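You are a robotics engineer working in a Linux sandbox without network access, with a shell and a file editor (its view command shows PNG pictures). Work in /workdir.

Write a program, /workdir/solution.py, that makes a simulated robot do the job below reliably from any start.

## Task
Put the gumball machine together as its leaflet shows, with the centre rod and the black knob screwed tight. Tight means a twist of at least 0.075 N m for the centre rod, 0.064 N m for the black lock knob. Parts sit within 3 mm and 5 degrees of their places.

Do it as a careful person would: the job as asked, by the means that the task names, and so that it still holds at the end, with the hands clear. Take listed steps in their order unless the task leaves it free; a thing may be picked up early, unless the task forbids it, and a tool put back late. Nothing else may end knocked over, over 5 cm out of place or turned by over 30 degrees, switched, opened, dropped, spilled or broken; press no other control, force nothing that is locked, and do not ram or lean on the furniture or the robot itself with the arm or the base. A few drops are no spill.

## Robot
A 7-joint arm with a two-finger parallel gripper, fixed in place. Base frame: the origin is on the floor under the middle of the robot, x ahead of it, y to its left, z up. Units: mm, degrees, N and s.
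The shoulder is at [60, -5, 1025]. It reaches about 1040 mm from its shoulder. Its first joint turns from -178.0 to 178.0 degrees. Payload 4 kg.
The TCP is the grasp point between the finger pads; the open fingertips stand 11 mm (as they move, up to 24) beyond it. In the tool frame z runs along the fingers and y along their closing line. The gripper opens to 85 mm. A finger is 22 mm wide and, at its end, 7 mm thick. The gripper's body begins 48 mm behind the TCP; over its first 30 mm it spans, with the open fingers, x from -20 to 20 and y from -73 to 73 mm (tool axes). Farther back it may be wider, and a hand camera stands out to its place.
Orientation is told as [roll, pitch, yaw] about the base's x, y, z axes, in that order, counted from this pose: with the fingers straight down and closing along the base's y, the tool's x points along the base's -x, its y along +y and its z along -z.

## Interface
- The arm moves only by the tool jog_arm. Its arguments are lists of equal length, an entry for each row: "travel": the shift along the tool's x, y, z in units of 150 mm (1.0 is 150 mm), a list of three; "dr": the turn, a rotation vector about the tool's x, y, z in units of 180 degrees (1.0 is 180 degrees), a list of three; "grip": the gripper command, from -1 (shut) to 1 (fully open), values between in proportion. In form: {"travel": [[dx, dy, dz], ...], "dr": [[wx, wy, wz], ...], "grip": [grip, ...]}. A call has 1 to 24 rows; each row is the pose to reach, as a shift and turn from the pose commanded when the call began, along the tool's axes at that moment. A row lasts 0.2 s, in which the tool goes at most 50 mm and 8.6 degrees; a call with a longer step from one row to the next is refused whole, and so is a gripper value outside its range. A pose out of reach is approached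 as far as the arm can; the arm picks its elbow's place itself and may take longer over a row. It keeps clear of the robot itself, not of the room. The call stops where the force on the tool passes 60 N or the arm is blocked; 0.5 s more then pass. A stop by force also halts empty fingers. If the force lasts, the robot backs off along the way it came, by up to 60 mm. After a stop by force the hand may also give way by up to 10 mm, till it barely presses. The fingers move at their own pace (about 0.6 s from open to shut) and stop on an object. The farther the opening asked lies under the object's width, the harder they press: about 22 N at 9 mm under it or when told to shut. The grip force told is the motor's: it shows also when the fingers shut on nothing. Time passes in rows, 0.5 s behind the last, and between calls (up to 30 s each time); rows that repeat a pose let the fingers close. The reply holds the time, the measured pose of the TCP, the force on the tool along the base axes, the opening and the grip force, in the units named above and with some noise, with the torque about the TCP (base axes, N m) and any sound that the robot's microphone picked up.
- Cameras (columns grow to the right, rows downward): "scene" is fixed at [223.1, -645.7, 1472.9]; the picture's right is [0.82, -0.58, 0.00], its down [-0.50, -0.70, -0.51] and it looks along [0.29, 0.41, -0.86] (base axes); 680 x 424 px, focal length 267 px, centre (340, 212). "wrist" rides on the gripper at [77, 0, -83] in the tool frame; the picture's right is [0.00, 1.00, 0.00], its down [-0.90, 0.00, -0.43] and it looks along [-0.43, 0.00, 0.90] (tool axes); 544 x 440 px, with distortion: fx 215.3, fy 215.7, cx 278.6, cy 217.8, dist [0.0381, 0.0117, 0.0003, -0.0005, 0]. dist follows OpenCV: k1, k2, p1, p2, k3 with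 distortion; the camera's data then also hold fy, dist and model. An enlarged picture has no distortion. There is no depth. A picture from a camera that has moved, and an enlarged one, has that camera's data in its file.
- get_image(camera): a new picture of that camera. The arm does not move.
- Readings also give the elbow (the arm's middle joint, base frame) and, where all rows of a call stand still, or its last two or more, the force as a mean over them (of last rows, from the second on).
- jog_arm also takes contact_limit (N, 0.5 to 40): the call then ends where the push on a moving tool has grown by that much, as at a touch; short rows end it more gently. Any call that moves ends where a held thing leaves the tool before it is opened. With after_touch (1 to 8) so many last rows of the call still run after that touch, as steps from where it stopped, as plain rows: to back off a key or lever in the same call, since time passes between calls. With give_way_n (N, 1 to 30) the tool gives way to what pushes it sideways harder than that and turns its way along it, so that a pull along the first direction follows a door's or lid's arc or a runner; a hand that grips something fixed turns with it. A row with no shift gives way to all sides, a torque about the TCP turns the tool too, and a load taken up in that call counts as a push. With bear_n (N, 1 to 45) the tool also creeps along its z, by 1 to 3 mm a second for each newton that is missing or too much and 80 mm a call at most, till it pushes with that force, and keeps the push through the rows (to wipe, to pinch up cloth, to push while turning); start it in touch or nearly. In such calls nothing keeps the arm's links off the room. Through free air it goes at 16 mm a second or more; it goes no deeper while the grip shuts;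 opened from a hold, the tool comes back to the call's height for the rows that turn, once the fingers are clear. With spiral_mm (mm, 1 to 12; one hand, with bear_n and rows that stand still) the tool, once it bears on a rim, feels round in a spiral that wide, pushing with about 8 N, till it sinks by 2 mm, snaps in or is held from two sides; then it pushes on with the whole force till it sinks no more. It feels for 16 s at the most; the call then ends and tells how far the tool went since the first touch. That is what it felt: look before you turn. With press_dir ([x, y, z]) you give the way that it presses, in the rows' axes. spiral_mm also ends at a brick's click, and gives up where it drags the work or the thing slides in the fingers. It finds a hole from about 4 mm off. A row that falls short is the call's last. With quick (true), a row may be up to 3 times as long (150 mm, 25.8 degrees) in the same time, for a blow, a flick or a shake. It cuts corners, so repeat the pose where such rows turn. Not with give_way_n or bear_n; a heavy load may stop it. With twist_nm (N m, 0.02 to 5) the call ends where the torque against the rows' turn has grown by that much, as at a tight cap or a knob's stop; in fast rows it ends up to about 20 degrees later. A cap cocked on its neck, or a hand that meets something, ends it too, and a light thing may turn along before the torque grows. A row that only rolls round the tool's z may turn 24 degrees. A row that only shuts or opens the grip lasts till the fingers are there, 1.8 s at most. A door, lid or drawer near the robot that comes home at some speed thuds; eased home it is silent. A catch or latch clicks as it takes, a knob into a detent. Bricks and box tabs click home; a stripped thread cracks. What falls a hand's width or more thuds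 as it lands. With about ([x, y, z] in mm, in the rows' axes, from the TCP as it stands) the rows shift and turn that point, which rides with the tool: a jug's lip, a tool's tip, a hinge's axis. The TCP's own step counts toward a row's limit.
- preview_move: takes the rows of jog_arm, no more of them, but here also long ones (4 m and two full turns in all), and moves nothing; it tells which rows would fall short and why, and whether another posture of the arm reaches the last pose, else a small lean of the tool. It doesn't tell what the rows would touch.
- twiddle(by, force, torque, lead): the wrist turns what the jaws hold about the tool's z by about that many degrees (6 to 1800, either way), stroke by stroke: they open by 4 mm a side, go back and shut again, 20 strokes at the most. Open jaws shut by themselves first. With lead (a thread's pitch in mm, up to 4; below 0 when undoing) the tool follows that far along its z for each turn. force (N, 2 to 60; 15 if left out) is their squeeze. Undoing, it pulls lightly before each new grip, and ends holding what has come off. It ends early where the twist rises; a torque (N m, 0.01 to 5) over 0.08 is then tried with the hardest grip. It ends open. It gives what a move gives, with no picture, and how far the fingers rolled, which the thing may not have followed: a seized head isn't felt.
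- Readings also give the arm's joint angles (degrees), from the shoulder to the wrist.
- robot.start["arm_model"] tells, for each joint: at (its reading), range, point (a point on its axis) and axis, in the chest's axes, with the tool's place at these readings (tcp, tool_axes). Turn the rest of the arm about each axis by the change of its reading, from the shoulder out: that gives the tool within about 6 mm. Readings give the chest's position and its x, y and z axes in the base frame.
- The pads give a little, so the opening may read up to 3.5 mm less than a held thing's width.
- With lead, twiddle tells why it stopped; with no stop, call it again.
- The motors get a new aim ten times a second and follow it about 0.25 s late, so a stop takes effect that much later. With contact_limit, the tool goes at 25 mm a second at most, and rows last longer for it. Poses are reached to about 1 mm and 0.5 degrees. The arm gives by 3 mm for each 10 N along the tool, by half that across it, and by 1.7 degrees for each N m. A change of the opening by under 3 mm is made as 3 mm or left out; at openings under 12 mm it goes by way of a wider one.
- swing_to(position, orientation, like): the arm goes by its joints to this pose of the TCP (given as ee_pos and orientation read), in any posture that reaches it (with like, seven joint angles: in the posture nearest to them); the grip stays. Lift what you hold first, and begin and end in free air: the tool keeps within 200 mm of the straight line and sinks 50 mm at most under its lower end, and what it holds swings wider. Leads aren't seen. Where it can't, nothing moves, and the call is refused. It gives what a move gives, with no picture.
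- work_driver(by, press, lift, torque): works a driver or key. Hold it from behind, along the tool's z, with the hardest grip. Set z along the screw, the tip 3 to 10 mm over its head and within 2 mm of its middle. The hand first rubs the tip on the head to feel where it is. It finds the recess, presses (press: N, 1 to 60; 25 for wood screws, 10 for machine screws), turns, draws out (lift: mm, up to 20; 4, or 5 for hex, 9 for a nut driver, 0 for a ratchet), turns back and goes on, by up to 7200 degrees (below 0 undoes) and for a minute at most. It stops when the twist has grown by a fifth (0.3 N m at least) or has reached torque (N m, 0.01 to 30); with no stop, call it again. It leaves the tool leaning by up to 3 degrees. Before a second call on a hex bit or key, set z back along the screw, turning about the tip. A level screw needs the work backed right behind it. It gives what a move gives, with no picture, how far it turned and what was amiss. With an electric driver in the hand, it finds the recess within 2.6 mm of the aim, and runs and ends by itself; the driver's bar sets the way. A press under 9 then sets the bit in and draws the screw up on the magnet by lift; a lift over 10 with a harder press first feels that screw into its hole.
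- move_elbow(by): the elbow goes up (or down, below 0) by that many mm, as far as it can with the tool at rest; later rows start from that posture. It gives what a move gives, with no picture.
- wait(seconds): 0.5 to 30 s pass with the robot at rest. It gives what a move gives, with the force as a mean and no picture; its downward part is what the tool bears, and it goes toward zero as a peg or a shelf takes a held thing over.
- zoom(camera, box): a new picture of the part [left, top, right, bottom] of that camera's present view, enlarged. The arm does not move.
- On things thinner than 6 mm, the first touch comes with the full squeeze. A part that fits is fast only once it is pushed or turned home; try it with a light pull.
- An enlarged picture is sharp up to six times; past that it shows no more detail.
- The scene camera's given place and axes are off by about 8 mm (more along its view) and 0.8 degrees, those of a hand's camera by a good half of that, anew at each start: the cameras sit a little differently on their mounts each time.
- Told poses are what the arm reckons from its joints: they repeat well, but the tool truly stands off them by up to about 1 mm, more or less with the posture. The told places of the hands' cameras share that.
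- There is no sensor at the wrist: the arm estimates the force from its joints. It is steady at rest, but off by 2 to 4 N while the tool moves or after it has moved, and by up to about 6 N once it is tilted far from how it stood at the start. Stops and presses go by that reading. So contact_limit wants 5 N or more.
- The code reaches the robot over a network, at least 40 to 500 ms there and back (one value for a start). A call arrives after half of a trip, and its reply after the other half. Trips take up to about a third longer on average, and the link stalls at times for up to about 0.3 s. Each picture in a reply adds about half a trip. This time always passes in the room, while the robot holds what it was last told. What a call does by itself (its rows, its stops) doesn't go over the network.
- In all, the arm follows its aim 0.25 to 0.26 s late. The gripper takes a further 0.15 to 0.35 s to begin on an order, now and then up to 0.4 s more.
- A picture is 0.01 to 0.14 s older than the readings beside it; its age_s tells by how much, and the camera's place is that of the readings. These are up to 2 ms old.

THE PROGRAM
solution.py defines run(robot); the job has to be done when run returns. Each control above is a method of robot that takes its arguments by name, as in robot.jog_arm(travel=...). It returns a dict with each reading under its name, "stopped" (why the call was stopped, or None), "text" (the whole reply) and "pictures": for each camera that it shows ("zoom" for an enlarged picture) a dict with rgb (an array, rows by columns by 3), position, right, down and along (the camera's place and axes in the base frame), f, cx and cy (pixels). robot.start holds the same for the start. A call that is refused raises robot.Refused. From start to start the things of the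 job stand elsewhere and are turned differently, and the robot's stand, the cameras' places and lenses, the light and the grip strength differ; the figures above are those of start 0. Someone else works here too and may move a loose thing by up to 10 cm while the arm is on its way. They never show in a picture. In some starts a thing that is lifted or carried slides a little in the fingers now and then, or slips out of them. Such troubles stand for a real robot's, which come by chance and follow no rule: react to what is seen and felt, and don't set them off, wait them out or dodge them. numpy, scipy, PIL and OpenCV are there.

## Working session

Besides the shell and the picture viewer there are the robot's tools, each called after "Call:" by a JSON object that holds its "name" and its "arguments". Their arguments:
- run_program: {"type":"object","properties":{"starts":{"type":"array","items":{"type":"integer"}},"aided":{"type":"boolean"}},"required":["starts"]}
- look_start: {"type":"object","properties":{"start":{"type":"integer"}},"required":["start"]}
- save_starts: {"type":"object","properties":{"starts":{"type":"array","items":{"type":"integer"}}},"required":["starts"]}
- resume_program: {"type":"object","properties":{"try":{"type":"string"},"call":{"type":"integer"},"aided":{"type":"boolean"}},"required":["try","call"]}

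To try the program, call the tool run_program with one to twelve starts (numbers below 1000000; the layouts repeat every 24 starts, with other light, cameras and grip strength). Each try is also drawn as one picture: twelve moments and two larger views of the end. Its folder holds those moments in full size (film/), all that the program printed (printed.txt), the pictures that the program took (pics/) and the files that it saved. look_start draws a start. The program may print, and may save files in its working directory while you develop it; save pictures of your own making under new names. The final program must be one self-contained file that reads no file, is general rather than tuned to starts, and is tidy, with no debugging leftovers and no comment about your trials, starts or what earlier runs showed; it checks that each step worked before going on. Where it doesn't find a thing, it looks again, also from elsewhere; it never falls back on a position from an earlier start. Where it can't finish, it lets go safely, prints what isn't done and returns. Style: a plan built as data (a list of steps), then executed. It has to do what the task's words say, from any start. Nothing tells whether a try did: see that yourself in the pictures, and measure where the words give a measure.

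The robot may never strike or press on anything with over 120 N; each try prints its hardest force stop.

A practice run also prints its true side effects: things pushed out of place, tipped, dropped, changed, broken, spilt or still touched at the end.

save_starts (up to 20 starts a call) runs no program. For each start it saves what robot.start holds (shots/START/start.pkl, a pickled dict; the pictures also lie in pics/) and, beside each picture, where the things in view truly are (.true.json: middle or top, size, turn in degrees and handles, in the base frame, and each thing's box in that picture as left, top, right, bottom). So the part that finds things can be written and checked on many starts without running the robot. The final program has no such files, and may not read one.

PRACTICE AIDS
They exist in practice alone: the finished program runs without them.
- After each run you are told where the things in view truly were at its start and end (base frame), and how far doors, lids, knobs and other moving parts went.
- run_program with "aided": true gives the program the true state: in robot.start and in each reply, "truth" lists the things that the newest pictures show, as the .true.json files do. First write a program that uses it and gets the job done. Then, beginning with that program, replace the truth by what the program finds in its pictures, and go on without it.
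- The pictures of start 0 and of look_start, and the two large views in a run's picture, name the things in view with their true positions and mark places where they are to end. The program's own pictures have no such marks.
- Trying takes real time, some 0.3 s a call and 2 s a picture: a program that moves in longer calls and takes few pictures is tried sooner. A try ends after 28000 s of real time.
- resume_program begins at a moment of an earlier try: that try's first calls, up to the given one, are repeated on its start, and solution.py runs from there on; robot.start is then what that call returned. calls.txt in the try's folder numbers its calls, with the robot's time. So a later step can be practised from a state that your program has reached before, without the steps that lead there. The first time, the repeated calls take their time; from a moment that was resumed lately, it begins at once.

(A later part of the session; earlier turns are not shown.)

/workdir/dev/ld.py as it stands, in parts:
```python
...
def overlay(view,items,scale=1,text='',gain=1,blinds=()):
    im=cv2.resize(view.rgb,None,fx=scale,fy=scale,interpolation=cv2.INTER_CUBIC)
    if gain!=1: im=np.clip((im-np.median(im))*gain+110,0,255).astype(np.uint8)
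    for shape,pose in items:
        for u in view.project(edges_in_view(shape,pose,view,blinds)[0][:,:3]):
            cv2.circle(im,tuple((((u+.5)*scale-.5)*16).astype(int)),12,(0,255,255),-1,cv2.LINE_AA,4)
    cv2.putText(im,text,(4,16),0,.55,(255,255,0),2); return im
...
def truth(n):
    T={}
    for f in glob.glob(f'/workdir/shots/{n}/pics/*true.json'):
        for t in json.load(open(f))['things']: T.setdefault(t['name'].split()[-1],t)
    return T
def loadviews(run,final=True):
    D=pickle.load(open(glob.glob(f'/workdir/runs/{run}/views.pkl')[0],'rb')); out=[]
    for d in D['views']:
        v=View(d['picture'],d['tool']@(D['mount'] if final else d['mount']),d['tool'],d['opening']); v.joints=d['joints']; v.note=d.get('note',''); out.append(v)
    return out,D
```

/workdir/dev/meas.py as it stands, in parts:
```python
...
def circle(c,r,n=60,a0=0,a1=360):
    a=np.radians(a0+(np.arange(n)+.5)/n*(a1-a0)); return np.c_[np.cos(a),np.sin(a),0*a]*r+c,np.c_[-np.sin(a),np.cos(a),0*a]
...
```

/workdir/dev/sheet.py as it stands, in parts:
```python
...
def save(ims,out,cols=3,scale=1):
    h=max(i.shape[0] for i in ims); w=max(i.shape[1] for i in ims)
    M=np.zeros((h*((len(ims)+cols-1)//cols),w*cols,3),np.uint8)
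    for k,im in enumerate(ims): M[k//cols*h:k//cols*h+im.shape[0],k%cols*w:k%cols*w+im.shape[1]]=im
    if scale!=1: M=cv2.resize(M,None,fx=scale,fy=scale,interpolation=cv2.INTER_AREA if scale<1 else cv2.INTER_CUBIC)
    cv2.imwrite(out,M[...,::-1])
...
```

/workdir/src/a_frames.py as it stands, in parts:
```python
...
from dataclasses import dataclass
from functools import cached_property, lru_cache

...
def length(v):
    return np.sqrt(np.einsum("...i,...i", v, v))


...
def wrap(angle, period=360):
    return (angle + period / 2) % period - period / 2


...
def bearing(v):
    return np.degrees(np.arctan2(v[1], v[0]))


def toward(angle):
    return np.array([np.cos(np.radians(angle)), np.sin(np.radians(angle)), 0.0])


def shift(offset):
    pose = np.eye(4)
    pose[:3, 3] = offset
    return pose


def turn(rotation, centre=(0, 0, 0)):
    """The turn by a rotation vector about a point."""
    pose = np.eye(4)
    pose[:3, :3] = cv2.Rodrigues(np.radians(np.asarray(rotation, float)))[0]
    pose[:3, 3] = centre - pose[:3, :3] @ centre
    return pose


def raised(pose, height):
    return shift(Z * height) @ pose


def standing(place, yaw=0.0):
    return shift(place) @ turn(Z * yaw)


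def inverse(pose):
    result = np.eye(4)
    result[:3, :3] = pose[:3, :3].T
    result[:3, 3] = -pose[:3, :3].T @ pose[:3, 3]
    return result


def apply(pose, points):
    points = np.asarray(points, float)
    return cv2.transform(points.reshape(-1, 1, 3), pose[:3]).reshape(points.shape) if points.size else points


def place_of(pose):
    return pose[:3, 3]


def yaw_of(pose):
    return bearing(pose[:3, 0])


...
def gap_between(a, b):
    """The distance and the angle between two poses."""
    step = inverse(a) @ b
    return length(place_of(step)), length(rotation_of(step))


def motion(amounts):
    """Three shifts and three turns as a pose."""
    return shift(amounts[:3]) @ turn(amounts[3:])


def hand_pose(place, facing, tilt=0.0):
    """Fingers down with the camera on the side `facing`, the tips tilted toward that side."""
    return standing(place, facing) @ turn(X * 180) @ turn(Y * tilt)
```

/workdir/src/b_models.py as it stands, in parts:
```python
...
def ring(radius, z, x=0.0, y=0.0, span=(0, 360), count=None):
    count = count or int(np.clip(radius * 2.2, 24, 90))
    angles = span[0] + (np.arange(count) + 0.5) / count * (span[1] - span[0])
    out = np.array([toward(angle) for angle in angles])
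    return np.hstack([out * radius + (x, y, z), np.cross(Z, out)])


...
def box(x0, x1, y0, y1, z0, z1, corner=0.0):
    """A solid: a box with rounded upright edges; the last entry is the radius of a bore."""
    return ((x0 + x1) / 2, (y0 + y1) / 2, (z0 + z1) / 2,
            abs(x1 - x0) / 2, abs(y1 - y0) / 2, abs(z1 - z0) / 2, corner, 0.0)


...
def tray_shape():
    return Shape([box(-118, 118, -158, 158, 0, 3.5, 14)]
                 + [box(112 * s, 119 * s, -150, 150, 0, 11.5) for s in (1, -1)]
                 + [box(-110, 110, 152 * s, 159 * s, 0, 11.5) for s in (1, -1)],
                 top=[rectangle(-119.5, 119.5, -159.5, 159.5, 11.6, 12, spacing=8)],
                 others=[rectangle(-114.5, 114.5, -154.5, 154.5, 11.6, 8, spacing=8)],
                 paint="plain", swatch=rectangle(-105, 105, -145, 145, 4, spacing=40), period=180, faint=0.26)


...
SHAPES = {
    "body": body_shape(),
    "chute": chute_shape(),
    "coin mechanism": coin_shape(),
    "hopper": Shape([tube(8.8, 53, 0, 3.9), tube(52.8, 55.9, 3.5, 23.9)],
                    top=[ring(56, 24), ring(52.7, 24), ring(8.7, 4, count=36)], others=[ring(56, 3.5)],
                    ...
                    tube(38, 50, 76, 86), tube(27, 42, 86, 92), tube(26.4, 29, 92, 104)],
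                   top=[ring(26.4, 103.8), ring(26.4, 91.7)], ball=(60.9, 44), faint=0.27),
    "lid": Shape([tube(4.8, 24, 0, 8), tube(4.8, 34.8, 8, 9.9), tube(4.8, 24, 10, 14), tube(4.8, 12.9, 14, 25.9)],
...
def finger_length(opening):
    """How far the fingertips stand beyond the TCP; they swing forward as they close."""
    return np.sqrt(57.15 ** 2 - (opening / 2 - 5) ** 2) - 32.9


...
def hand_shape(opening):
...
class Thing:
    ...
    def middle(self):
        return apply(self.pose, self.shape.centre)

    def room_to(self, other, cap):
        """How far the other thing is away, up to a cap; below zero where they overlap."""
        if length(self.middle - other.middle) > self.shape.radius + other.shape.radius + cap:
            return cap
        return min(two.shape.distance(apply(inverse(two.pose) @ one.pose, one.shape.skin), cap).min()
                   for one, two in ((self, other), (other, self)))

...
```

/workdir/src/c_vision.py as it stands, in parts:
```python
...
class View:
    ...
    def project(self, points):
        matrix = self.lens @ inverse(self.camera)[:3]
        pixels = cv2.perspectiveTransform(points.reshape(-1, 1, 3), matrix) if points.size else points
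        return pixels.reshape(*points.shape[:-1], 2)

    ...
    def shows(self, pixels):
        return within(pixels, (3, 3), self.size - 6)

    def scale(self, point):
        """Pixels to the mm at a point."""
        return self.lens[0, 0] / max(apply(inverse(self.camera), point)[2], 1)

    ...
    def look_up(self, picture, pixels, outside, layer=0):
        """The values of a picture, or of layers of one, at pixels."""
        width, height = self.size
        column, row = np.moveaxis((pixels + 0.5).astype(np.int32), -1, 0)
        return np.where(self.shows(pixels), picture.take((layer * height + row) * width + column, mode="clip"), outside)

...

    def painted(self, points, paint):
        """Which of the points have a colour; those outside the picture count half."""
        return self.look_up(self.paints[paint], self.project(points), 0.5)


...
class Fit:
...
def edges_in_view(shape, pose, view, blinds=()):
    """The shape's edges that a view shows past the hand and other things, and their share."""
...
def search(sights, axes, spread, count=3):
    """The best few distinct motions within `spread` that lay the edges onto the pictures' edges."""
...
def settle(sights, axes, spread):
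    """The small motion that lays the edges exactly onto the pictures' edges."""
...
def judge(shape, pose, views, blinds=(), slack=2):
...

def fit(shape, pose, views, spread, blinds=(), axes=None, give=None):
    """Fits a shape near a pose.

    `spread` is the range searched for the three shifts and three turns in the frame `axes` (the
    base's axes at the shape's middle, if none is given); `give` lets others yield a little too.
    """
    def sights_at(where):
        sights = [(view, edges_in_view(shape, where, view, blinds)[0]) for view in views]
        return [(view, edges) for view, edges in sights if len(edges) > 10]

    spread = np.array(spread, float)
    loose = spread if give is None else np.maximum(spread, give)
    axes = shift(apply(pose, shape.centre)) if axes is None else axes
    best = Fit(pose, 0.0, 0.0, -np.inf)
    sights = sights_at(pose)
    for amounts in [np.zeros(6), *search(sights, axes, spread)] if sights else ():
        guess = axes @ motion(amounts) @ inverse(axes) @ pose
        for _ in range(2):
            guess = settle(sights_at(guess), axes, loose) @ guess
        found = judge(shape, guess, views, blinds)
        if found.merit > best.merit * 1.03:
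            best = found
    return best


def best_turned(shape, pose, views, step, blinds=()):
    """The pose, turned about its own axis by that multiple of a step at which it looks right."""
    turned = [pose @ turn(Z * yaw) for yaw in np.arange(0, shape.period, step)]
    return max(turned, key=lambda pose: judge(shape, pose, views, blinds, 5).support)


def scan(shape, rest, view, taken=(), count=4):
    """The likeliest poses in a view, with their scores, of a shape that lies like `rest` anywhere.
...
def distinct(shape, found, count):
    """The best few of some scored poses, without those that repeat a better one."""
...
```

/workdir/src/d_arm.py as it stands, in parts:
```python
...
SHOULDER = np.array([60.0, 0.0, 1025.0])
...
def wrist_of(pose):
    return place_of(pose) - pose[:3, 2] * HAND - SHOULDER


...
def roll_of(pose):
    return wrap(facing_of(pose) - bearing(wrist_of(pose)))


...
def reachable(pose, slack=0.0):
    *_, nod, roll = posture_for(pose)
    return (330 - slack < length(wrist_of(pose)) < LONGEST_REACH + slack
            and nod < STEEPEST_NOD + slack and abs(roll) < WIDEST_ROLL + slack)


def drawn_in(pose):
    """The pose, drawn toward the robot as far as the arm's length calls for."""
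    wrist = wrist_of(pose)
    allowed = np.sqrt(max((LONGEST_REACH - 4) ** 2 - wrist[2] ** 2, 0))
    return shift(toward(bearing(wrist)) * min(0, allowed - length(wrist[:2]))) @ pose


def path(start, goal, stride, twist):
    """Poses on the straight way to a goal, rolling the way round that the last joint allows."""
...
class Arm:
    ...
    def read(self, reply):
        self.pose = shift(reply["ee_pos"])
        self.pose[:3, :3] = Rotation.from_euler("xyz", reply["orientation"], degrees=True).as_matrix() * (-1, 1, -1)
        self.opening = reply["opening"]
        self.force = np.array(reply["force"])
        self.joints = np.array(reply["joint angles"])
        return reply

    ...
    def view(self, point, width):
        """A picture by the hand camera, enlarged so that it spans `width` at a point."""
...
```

View /workdir/tmp/a.png

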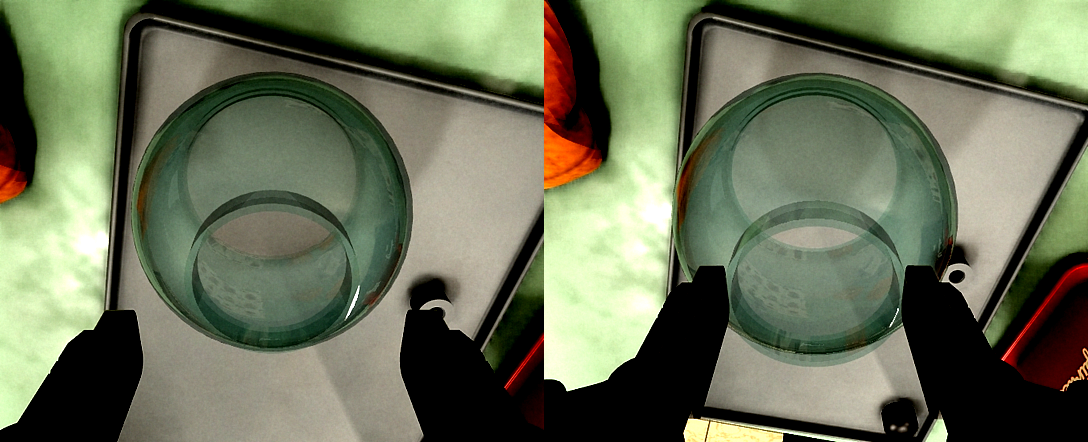

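```bash
cd /workdir && python3 - <<'E'
s=open('src/b_models.py').read()
s=s.replace("top=[ring(26.4, 103.8), ring(26.4, 91.7)], ball=(60.9, 44), faint=0.27)","top=[ring(26.4, 103.8), ring(26.4, 91.7)], others=[ring(29, 103.9), ring(45.8, 0.4)],\n                   ball=(60.9, 44), faint=0.25)")
s=s.replace("[box(-118, 118, -158, 158, 0, 3.5, 14)]","[box(-118, 118, -158, 158, 0, 1, 14)]")
open('src/b_models.py','w').write(s)

s=open('src/c_vision.py').read()
a=s.index("def fit(shape"); b=s.index("def best_turned")
s=s[:a]+'''def fit(shape, pose, views, spread, blinds=(), axes=None, give=None, trust=1.03):
    """Fits a shape near a pose.

    `spread` is the range searched for the three shifts and three turns in the frame `axes` (the
    base's axes at the shape's middle, if none is given), and `give` how readily each of them
    yields in the fine fit. A pose farther off has to be `trust` times as good as the nearest.
    """
    def sights_at(where):
        sights = [(view, edges_in_view(shape, where, view, blinds)[0]) for view in views]
        return [(view, edges) for view, edges in sights if len(edges) > 10]

    def settled(amounts):
        guess = axes @ motion(amounts) @ inverse(axes) @ pose
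        for _ in range(2):
            guess = settle(sights_at(guess), axes, np.array(give or spread, float)) @ guess
        return judge(shape, guess, views, blinds)

    axes = shift(apply(pose, shape.centre)) if axes is None else axes
    sights = sights_at(pose)
    if not sights:
        return Fit(pose, 0.0, 0.0, 0.0)
    nearest = settled(np.zeros(6))
    best = max(map(settled, search(sights, axes, np.array(spread, float))), key=lambda found: found.merit)
    return best if best.merit > trust * nearest.merit else nearest


'''+s[b:]
s=s.replace('''    def painted(self, points, paint):''','''    def busy(self, points, reach):
        """How clearly (0 to 1) any edge shows near each of some points; fully outside the picture."""
        size = int(2 * reach * self.scale(points.mean(0))) + 1
        edges = cv2.dilate(cv2.blur(np.max(self.contrast, 0), (3, 3)), np.ones((size, size), np.uint8))
        return self.look_up(edges, self.project(points), 255) / 255

    def painted(self, points, paint):''')
open('src/c_vision.py','w').write(s)
E
rm src/e_takes.py src/e_room.py src/f_job.py
cat > src/e_room.py <<'E'
# ------------------------------------------------------------------------------------ room

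TRAYS = ("first tray", "second tray")
FURNISHINGS = (*TRAYS, "leaflet")
FRONT_PARTS = ("chute", "coin mechanism")
PLAINEST_FIRST = ("hopper", "lid", "dosing wheel", "brush plate", "coin mechanism", "globe", "chute", "knob",
                  "centre rod")
TRAY_FLOOR = 4
TIGHT, AMPLE = 1.5, 8


class Room:
    """What is known to stand on the table, and the ways past it."""

    def __init__(self):
        self.table = 740.0              # a common height, until the camera has measured it
        self.things = {}
        self.machine = ["body"]         # the things that have been put together
        self.lost = {}                  # where each missing thing was last known to be
        self.clutter = np.zeros((0, 3))     # places on the trays that did not look bare

    def others(self, *names):
        return [thing for name, thing in self.things.items() if name not in names]

    def blinds(self, name):
        return [(thing.shape, thing.pose, 0.0) for thing in self.others(name, "globe", *FURNISHINGS)]

    def trays(self):
        return [self.things[name] for name in TRAYS if name in self.things]

    def lose(self, name):
        self.lost[name] = self.things.pop(name).middle

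    def move_machine(self, pose):
        step = pose @ inverse(self.things["body"].pose)
        for name in self.machine:
            self.things[name].pose = step @ self.things[name].pose

    def refit(self, name, pose, views, spread=5.0):
        """Fits a thing that rests near a pose to the views that show it."""
        shape = SHAPES[name]
        if name in FURNISHINGS:
            return fit(shape, pose, views, (3 * spread, 3 * spread, 0, 0, 0, spread), self.blinds(name))
        views = [view for view in views if view.shows(view.project(apply(pose, shape.centre)))]
        pitch, yaw = 2 * spread * (name in FRONT_PARTS), 1.4 * spread * bool(shape.period)
        return fit(shape, pose, views, (spread, spread, min(spread, 4), pitch, 0, yaw), self.blinds(name),
                   axes=pose @ shift(shape.centre), give=(spread, spread, 1, max(pitch, 0.2), 0.2, yaw))

    def locate(self, name, views):
        """Searches views for a thing, wherever it lies; tells whether it was found."""
        shape = SHAPES[name]
        large = name == "body" or name in FURNISHINGS
        rest = shift(Z * (self.table + (0 if large else 8 if name == "centre rod" else 2.5)))
        taken = self.others(name) if large else self.others(name, *TRAYS)
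        guesses = distinct(shape, [guess for view in views for guess in scan(shape, rest, view, taken)], 6)
        poses = [pose for _, pose in guesses]
        if shape.disc:
            poses = [best_turned(shape, self.refit(name, pose, views).pose, views, 8) for pose in poses[:2]]
        fits = [self.refit(name, pose, views) for pose in poses]
        fits = [found for found in fits if found.seen > 0.4 and found.support > shape.faint
                and all(Thing(shape, found.pose).room_to(thing, 0) > -3.4 for thing in taken)]
        if fits:
            self.things[name] = Thing(shape, max(fits, key=lambda found: found.support).pose)
        return bool(fits)

    def tray_floors(self, spacing, border):
        """A grid of places over the trays' floors."""
        grid = np.mgrid[border - 110:110 - border + 1:spacing, border - 150:150 - border + 1:spacing].reshape(2, -1).T
        grid = np.c_[grid, np.full(len(grid), TRAY_FLOOR)]
        return np.vstack([np.zeros((0, 3))] + [apply(tray.pose, grid) for tray in self.trays()])

    def note_clutter(self, views):
        places = self.tray_floors(6, 8)
        if len(places):
            self.clutter = places[np.min([view.busy(places, 3) for view in views], 0) > 0.22]

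    def crowding(self, ghosts, ignored, yielding=()):
        """What it costs that things pass so near to others; infinite if one that stays is in the way."""
        cost = 0.0
        for name, thing in self.things.items():
            room = AMPLE if name in ignored else min(ghost.room_to(thing, AMPLE) for ghost in ghosts)
            if room < TIGHT and name not in yielding:
                return np.inf
            cost += 10 if room < TIGHT else (AMPLE - room) / 3
        return cost

    def clearance(self, movers, pose, cap):
        """The least room that things riding with a pose have to all others and to the table."""
        movers = [Thing(mover.shape, pose @ mover.pose) for mover in movers]
        return min([cap] + [mover.bottom - self.table for mover in movers]
                   + [mover.room_to(thing, cap) for mover in movers for thing in self.others()])

    def route(self, start, goal, movers):
        """Poses that lead to a goal clear of all things, as low as will do."""
        margin = min(self.clearance(movers, end, 16) for end in (start, goal)) - 1.5

        def free(*stops):
            return all(reachable(pose, 6) and self.clearance(movers, pose, 16) > margin
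                       for a, b in zip(stops, stops[1:]) for pose in path(a, b, 12, 8))

        def via(pose, level, inward):
            return drawn_in(raised(shift(toward(bearing(wrist_of(pose))) * -inward) @ pose, max(level - pose[2, 3], 0)))

        if free(start, goal):
            return [goal]
        for inward in (0, 70, 150):
            for level in np.arange(min(start[2, 3], goal[2, 3]) + 25, self.table + 420, 25):
                vias = [via(end, level, inward) for end in (start, goal)]
                if free(*vias) and free(start, vias[0]) and free(vias[1], goal):
                    return [*vias, goal]
        return None


E
cat > src/f_grasps.py <<'E'
# ---------------------------------------------------------------------------------- grasps

HOVER = 22


@dataclass(eq=False)
class Grasp:
    hand: np.ndarray        # the hand's pose in the part's frame
    width: float            # of the part between the pads
    opening: float          # of the fingers as they come and go
    drawback: float         # how much less sure it is than the best
    seats: bool             # whether it also serves to seat the part

    def rise(self, shape):
        """How far over the grasp the hand waits, with the fingertips clear of the part."""
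        return shape.high[2] - apply(self.hand, Z * finger_length(self.width))[2] + HOVER

    def ends(self, pose, rise):
        return [raised(pose @ self.hand, height) for height in (0, rise)]

    def ghosts(self, pose, rise):
        """The open hand at some heights over a part's pose."""
        return [Thing(hand_shape(round(self.opening)), raised(pose @ self.hand, height))
                for height in np.linspace(0, rise, int(rise / 25) + 2)]


def pinch(point, facing, tilt, width, spare, drawback, seats=True):
    """The grasp over a point that reaches down to that point's level."""
    aside = np.clip(tilt / 2, -5, 5)
    tips = np.array(point) + Z * (11 - abs(aside)) * abs(np.sin(np.radians(tilt)))
    hand = hand_pose(tips, facing, tilt) @ shift((aside, 0, -finger_length(width)))
    return Grasp(hand, width, width + 2 * spare, drawback, seats)


def round_grasps(width, level, tilts, spare=7, seats=True):
    return [pinch(Z * level, facing, tilt, width, spare, tilt / 8, seats)
            for tilt in tilts for facing in range(0, 360, 15)]


def front_grasps(width, levels, height):
    """By what stands out in front of the face plate, or, just to move the part, by the plate's top."""
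    return ([pinch((0, -11 - 16 * np.cos(np.radians(tilt)), level), 90, tilt, width, 5, abs(tilt - 19) / 10 + rank)
             for rank, level in enumerate(levels) for tilt in (19, 14, 26)]
            + [pinch((0, -2, height - 12), facing, tilt, 5, 7, 1 + abs(tilt) / 10, seats=False)
               for facing in (0, 180) for tilt in (0, 15, -15)])


GRASPS = {
    "body": round_grasps(16, 101, [0]),
    "chute": front_grasps(34, (4, 8), 35),
    "coin mechanism": front_grasps(10, (9, 15), 47),
    "hopper": [pinch(toward(facing + side) * 54.2 + Z * 8, facing, tilt, 5, 7, tilt / 8)
               for tilt in (0, 15) for facing in range(0, 360, 15) for side in (90, -90)],
    "dosing wheel": round_grasps(29.5, 11.5, (0, 8, 15, 22, 30)),
    "brush plate": round_grasps(40, 4.7, (0, 8, 15, 22)),
    "centre rod": round_grasps(16, 59, [0]),
    "globe": round_grasps(58, 97.5, (0, 6, 12, 18)),
    "lid": round_grasps(26, 17, (0, 8, 15, 22)),
    "knob": round_grasps(28.5, 2.5, [0], 5) + round_grasps(28.5, 9.5, (0, 15), 5, seats=False),
}


E
cat > src/g_plans.py <<'E'
# -------------------------------------------------------------------------------- planning

@dataclass
class Step:
    part: str
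    seat: tuple             # its place in the body's frame
    entry: float            # the height over that place at which it meets the machine
    onto: str = "body"      # the thing that it is lined up with
    twist: float = 0.0      # N m at which it counts as tight, if it is screwed on


PLAN = [
    Step("chute", (0, -48.6, 12), 82.5),
    Step("coin mechanism", (0, -48.6, 47), 47.5),
    Step("hopper", (0, 0, 95), 34),
    Step("dosing wheel", (0, 0, 99), 30),
    Step("brush plate", (0, 0, 109), 20),
    Step("centre rod", (0, 0, 119.3), 9.7, twist=0.075),
    Step("globe", (0, 0, 111.5), 135, onto="hopper"),
    Step("lid", (0, 0, 209.3), 37, onto="centre rod"),
    Step("knob", (0, 0, 235.3), 11, onto="centre rod", twist=0.064),
]
OVER_ENTRY = 10
CLEAR_OF_RIMS = 16


@dataclass
class Move:
    cost: float
    grasp: Grasp
    stops: list             # the poses that the part is taken to
    ghosts: list            # what must have room for it


def awkwardness(*poses):
    """How near poses come to the limits of the arm; infinite beyond them."""
    if not all(map(reachable, poses)):
        return np.inf
    return max((roll_of(pose) / 120) ** 2 + (max(length(wrist_of(pose)) - 690, 0) / 25) ** 2 for pose in poses)


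def cheapest(moves, surcharge):
    """The move that costs least with its surcharge, which is worked out only as far as needed."""
    best = None
    for move in sorted(moves, key=lambda move: move.cost):
        if move.cost >= (best.cost if best else np.inf):
            break
        move.cost += surcharge(move)
        if move.cost < (best.cost if best else np.inf):
            best = move
    return best


class Planner:
    """Works out how things can be moved in a room."""

    def __init__(self, room):
        self.room = room
        self.failed = []        # poses at which the fingers met something unforeseen

    def movable(self):
        return [name for name in PLAINEST_FIRST
                if name in self.room.things and name not in (*self.room.machine, "centre rod")]

    def in_the_way(self, move, name):
        return [other for other in self.movable() if other != name
                and min(ghost.room_to(self.room.things[other], AMPLE) for ghost in move.ghosts) < TIGHT]

    def taking(self, name, pose, grasps, yielding):
        """The moves that take hold of a thing at a pose, the cheapest first."""
        room, shape = self.room, SHAPES[name]
        on_machine = pose[2, 3] > room.table + 10 and length((pose - room.things["body"].pose)[:2, 3]) < 55
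        moves = []
        for grasp in grasps:
            rise = grasp.rise(shape)
            cost = grasp.drawback + awkwardness(*grasp.ends(pose, rise))
            gaps = [gap_between(pose @ grasp.hand, failed) for failed in self.failed]
            if cost < np.inf and not any(distance < 12 and angle < 20 for distance, angle in gaps):
                ghosts = grasp.ghosts(pose, rise)
                cost += room.crowding(ghosts, [name, *room.machine * int(on_machine)], yielding)
                moves.append(Move(cost, grasp, [], ghosts))
        return sorted((move for move in moves if move.cost < np.inf), key=lambda move: move.cost)

    def leaving(self, name, takes, goals, rise, ignored, yielding=()):
        """The best move that goes on from one of some takes to one of some goals."""
        def surcharge(move):
            ghosts = [*move.grasp.ghosts(move.stops[0], rise), Thing(SHAPES[name], move.stops[0])]
            move.ghosts = move.ghosts + ghosts
            return self.room.crowding(ghosts, [name, *ignored], yielding)

        return cheapest((Move(take.cost + awkwardness(*take.grasp.ends(goal, rise)), take.grasp, [goal], take.ghosts)
                         for take in takes for goal in goals), surcharge)

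    def seating(self, step, takes, body=None, yielding=()):
        """The best move that goes on from one of some takes to the part's seat."""
        body = self.room.things["body"].pose if body is None else body
        seats = [body @ standing(step.seat, spin) for spin in range(0, 360, SHAPES[step.part].period or 15)]
        return self.leaving(step.part, [take for take in takes if take.grasp.seats], seats,
                            step.entry + OVER_ENTRY, self.room.machine, yielding)

    def fetching(self, step, pose, yielding=()):
        """The best move that takes a part from a pose to its seat."""
        return self.seating(step, self.taking(step.part, pose, GRASPS[step.part], yielding), yielding=yielding)

    def spots(self, name, keep_clear):
        """Poses on the trays at which a part has room and is easy to take, the best first."""
        room, shape = self.room, SHAPES[name]
        near = place_of(room.things["body"].pose)
        places = room.tray_floors(10, shape.high[0] + 6)
        bare = [length(room.clutter - place).min(initial=99) - shape.high[0] for place in places]
        costs = length(places - near) / 100 + abs(length((places - SHOULDER)[:, :2]) - 580) / 60 - np.minimum(bare, 25) / 5
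        for index in np.argsort(costs):
            pose = standing(places[index], bearing(places[index] - SHOULDER) - 90) @ shift(-shape.centre * (1, 1, 0))
            thing = Thing(shape, pose)
            if bare[index] > 4 and all(thing.room_to(other, 25) > 20
                                       for other in [*room.others(name, *TRAYS), *keep_clear]):
                yield pose

    def parking(self, name, takes, keep_clear=()):
        """A move that goes on from one of some takes to a free spot, from which the part can be seated."""
        step = next(step for step in PLAN if step.part == name)
        shape = SHAPES[name]
        for spot in islice(self.spots(name, keep_clear), 40):
            for yaws in ([0], [-40, 40], [-80, 80]) if shape.period == 360 else [range(0, 360, 30)]:
                goals = [turn(Z * yaw, apply(spot, shape.centre)) @ spot for yaw in yaws]
                move = self.leaving(name, takes[:12], goals, HOVER + shape.high[2], ())
                if move and any(take.grasp.seats for take in self.taking(name, move.stops[0], GRASPS[name], ())):
                    return move
        return None

    def workability(self, body):
        """What the first and the last step cost with the body at a pose."""
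        cost = 0.0
        for step in (PLAN[-1], PLAN[0]):
            takes = [Move(grasp.drawback, grasp, [], []) for grasp in GRASPS[step.part][:3]]
            move = self.seating(step, takes, body, self.movable())
            if move is None:
                return np.inf
            cost += move.cost - 9 * len(self.in_the_way(move, step.part))
        return cost

    def shoving(self):
        """The best move that slides and turns the body to where it can be worked on."""
        room = self.room
        body = room.things["body"]
        takes = self.taking("body", body.pose, GRASPS["body"], self.movable())

        def sweep(start, offset, spin):
            shares = np.linspace(0, 1, int(max(length(offset) / 15, abs(spin) / 9)) + 2)
            return [shift(offset * share) @ start @ turn(Z * spin * share) for share in shares]

        def surcharge(move):
            slid, goal = move.stops
            poses = sweep(body.pose, place_of(slid - body.pose), 0)
            cost = room.crowding([Thing(body.shape, pose) for pose in (goal, slid)], ["body", *self.movable()])
            cost += self.workability(goal) if cost < np.inf else 0
            if cost == np.inf:
                return cost
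            spin = wrap(yaw_of(goal) - yaw_of(slid))
            turning = sweep(slid, 0 * Z, spin)
            if room.crowding([Thing(body.shape, pose) for pose in turning], ["body", *self.movable()]) > 2:
                turning = [raised(pose, CLEAR_OF_RIMS) for pose in turning]
                cost += 3 + max(length((place_of(slid) - SHOULDER)[:2]) - 590, 0) / 5
            move.stops = [slid, *turning, goal]
            move.grasp = min((take.grasp for take in takes),
                             key=lambda grasp: awkwardness(*(pose @ grasp.hand for pose in (body.pose, *turning[::3], goal))))
            move.ghosts = [Thing(body.shape, pose) for pose in poses[1:] + turning]
            move.ghosts += [Thing(hand_shape(30), pose @ move.grasp.hand) for pose in poses + turning]
            return cost + room.crowding(move.ghosts, ["body"], self.movable())

        moves = []
        for offset in np.mgrid[-130:131:10, -130:131:10, 0:1].reshape(3, -1).T if takes else ():
            slid = shift(offset) @ body.pose
            square = wrap(bearing(place_of(slid) - SHOULDER) - 90 - yaw_of(slid))
            for spin in {0, *(15 * round(wrap(square + aside) / 15) for aside in range(-45, 46, 15))}:
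                cost = length(offset) / 40 + abs(spin) / 120 + abs(wrap(spin - square)) / 60
                moves.append(Move(cost, None, [slid, slid @ turn(Z * spin)], []))
        return cheapest(moves, surcharge)


E
sed -i 's/^from functools import cached_property, lru_cache/from functools import cached_property, lru_cache\nfrom itertools import islice/' src/a_frames.py
cat > dev/t4.py <<'E'
exec(open('/workdir/dev/ld.py').read())
KEY={'chute':'chute','coin mechanism':'mechanism','hopper':'hopper','dosing wheel':'wheel','brush plate':'plate','centre rod':'rod','globe':'globe','lid':'lid','knob':'knob'}
for run in sys.argv[1:]:
    V,_=loadviews(run); n=int(run.split('start')[1])%24; T=truth(n); Zs=V[9:15] if run.startswith('010') else V[9:]; W=V[7:9]
    R=Room(); tb=T['body']; R.things['body']=Thing(SHAPES['body'],fit(SHAPES['body'],standing([*tb['centre'][:2],740],tb['yaw'])@shift(Y*3),V[1:4],(2,2,1,0,0,1)).pose); out=[]; t=time.time(); del V
    for name in FURNISHINGS+PLAINEST_FIRST:
        shape=SHAPES[name]
        if not R.locate(name,W if name in FURNISHINGS else Zs): out.append(name+' MISS'); continue
        f=R.things[name]
        if KEY.get(name) in T:
            e=length(f.middle[:2]-T[KEY[name]]['centre'][:2]); y=wrap(yaw_of(f.pose)-T[KEY[name]]['yaw'],shape.period or 1); dz=f.middle[2]-T[KEY[name]]['centre'][2]
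            if e>3 or abs(y)>2 or abs(dz)>2.5: out.append(f'{name} ERR {e:.0f} {y:.0f} z{dz:.0f}')
    for name in TRAYS: R.things[name].pose=R.refit(name,R.things[name].pose,Zs,2).pose
    R.note_clutter(Zs)
    print(n,'|'.join(out),f'{time.time()-t:.0f}s',len(R.clutter),flush=True)
    pickle.dump(({k:v.pose for k,v in R.things.items()},R.clutter),open(f'tmp/room{n}.pkl','wb'))
    ims=[overlay(v,[(t.shape,t.pose) for t in R.things.values()]) for v in Zs]
    for im,v in zip(ims,Zs):
        for u in v.project(R.clutter): cv2.circle(im,tuple(u.astype(int)),1,(255,0,255),-1)
    save(ims,f'tmp/s{n}.png',3)
E
(python3 dev/t4.py 010_start0 010_start2 010_start8 010_start9 010_start7 > tmp/a.txt 2>&1 & python3 dev/t4.py 010_start10 010_start13 010_start14 010_start15 > tmp/b.txt 2>&1; wait); cat tmp/a.txt tmp/b.txt
```

```text
0  25s 1058
2  25s 1126
8  26s 1102
9  25s 1065
7  18s 1127
10  25s 1066
13 chute ERR 3 -1 z3 25s 978
14 chute ERR 2 -1 z-3 26s 942
15  24s 1013
```

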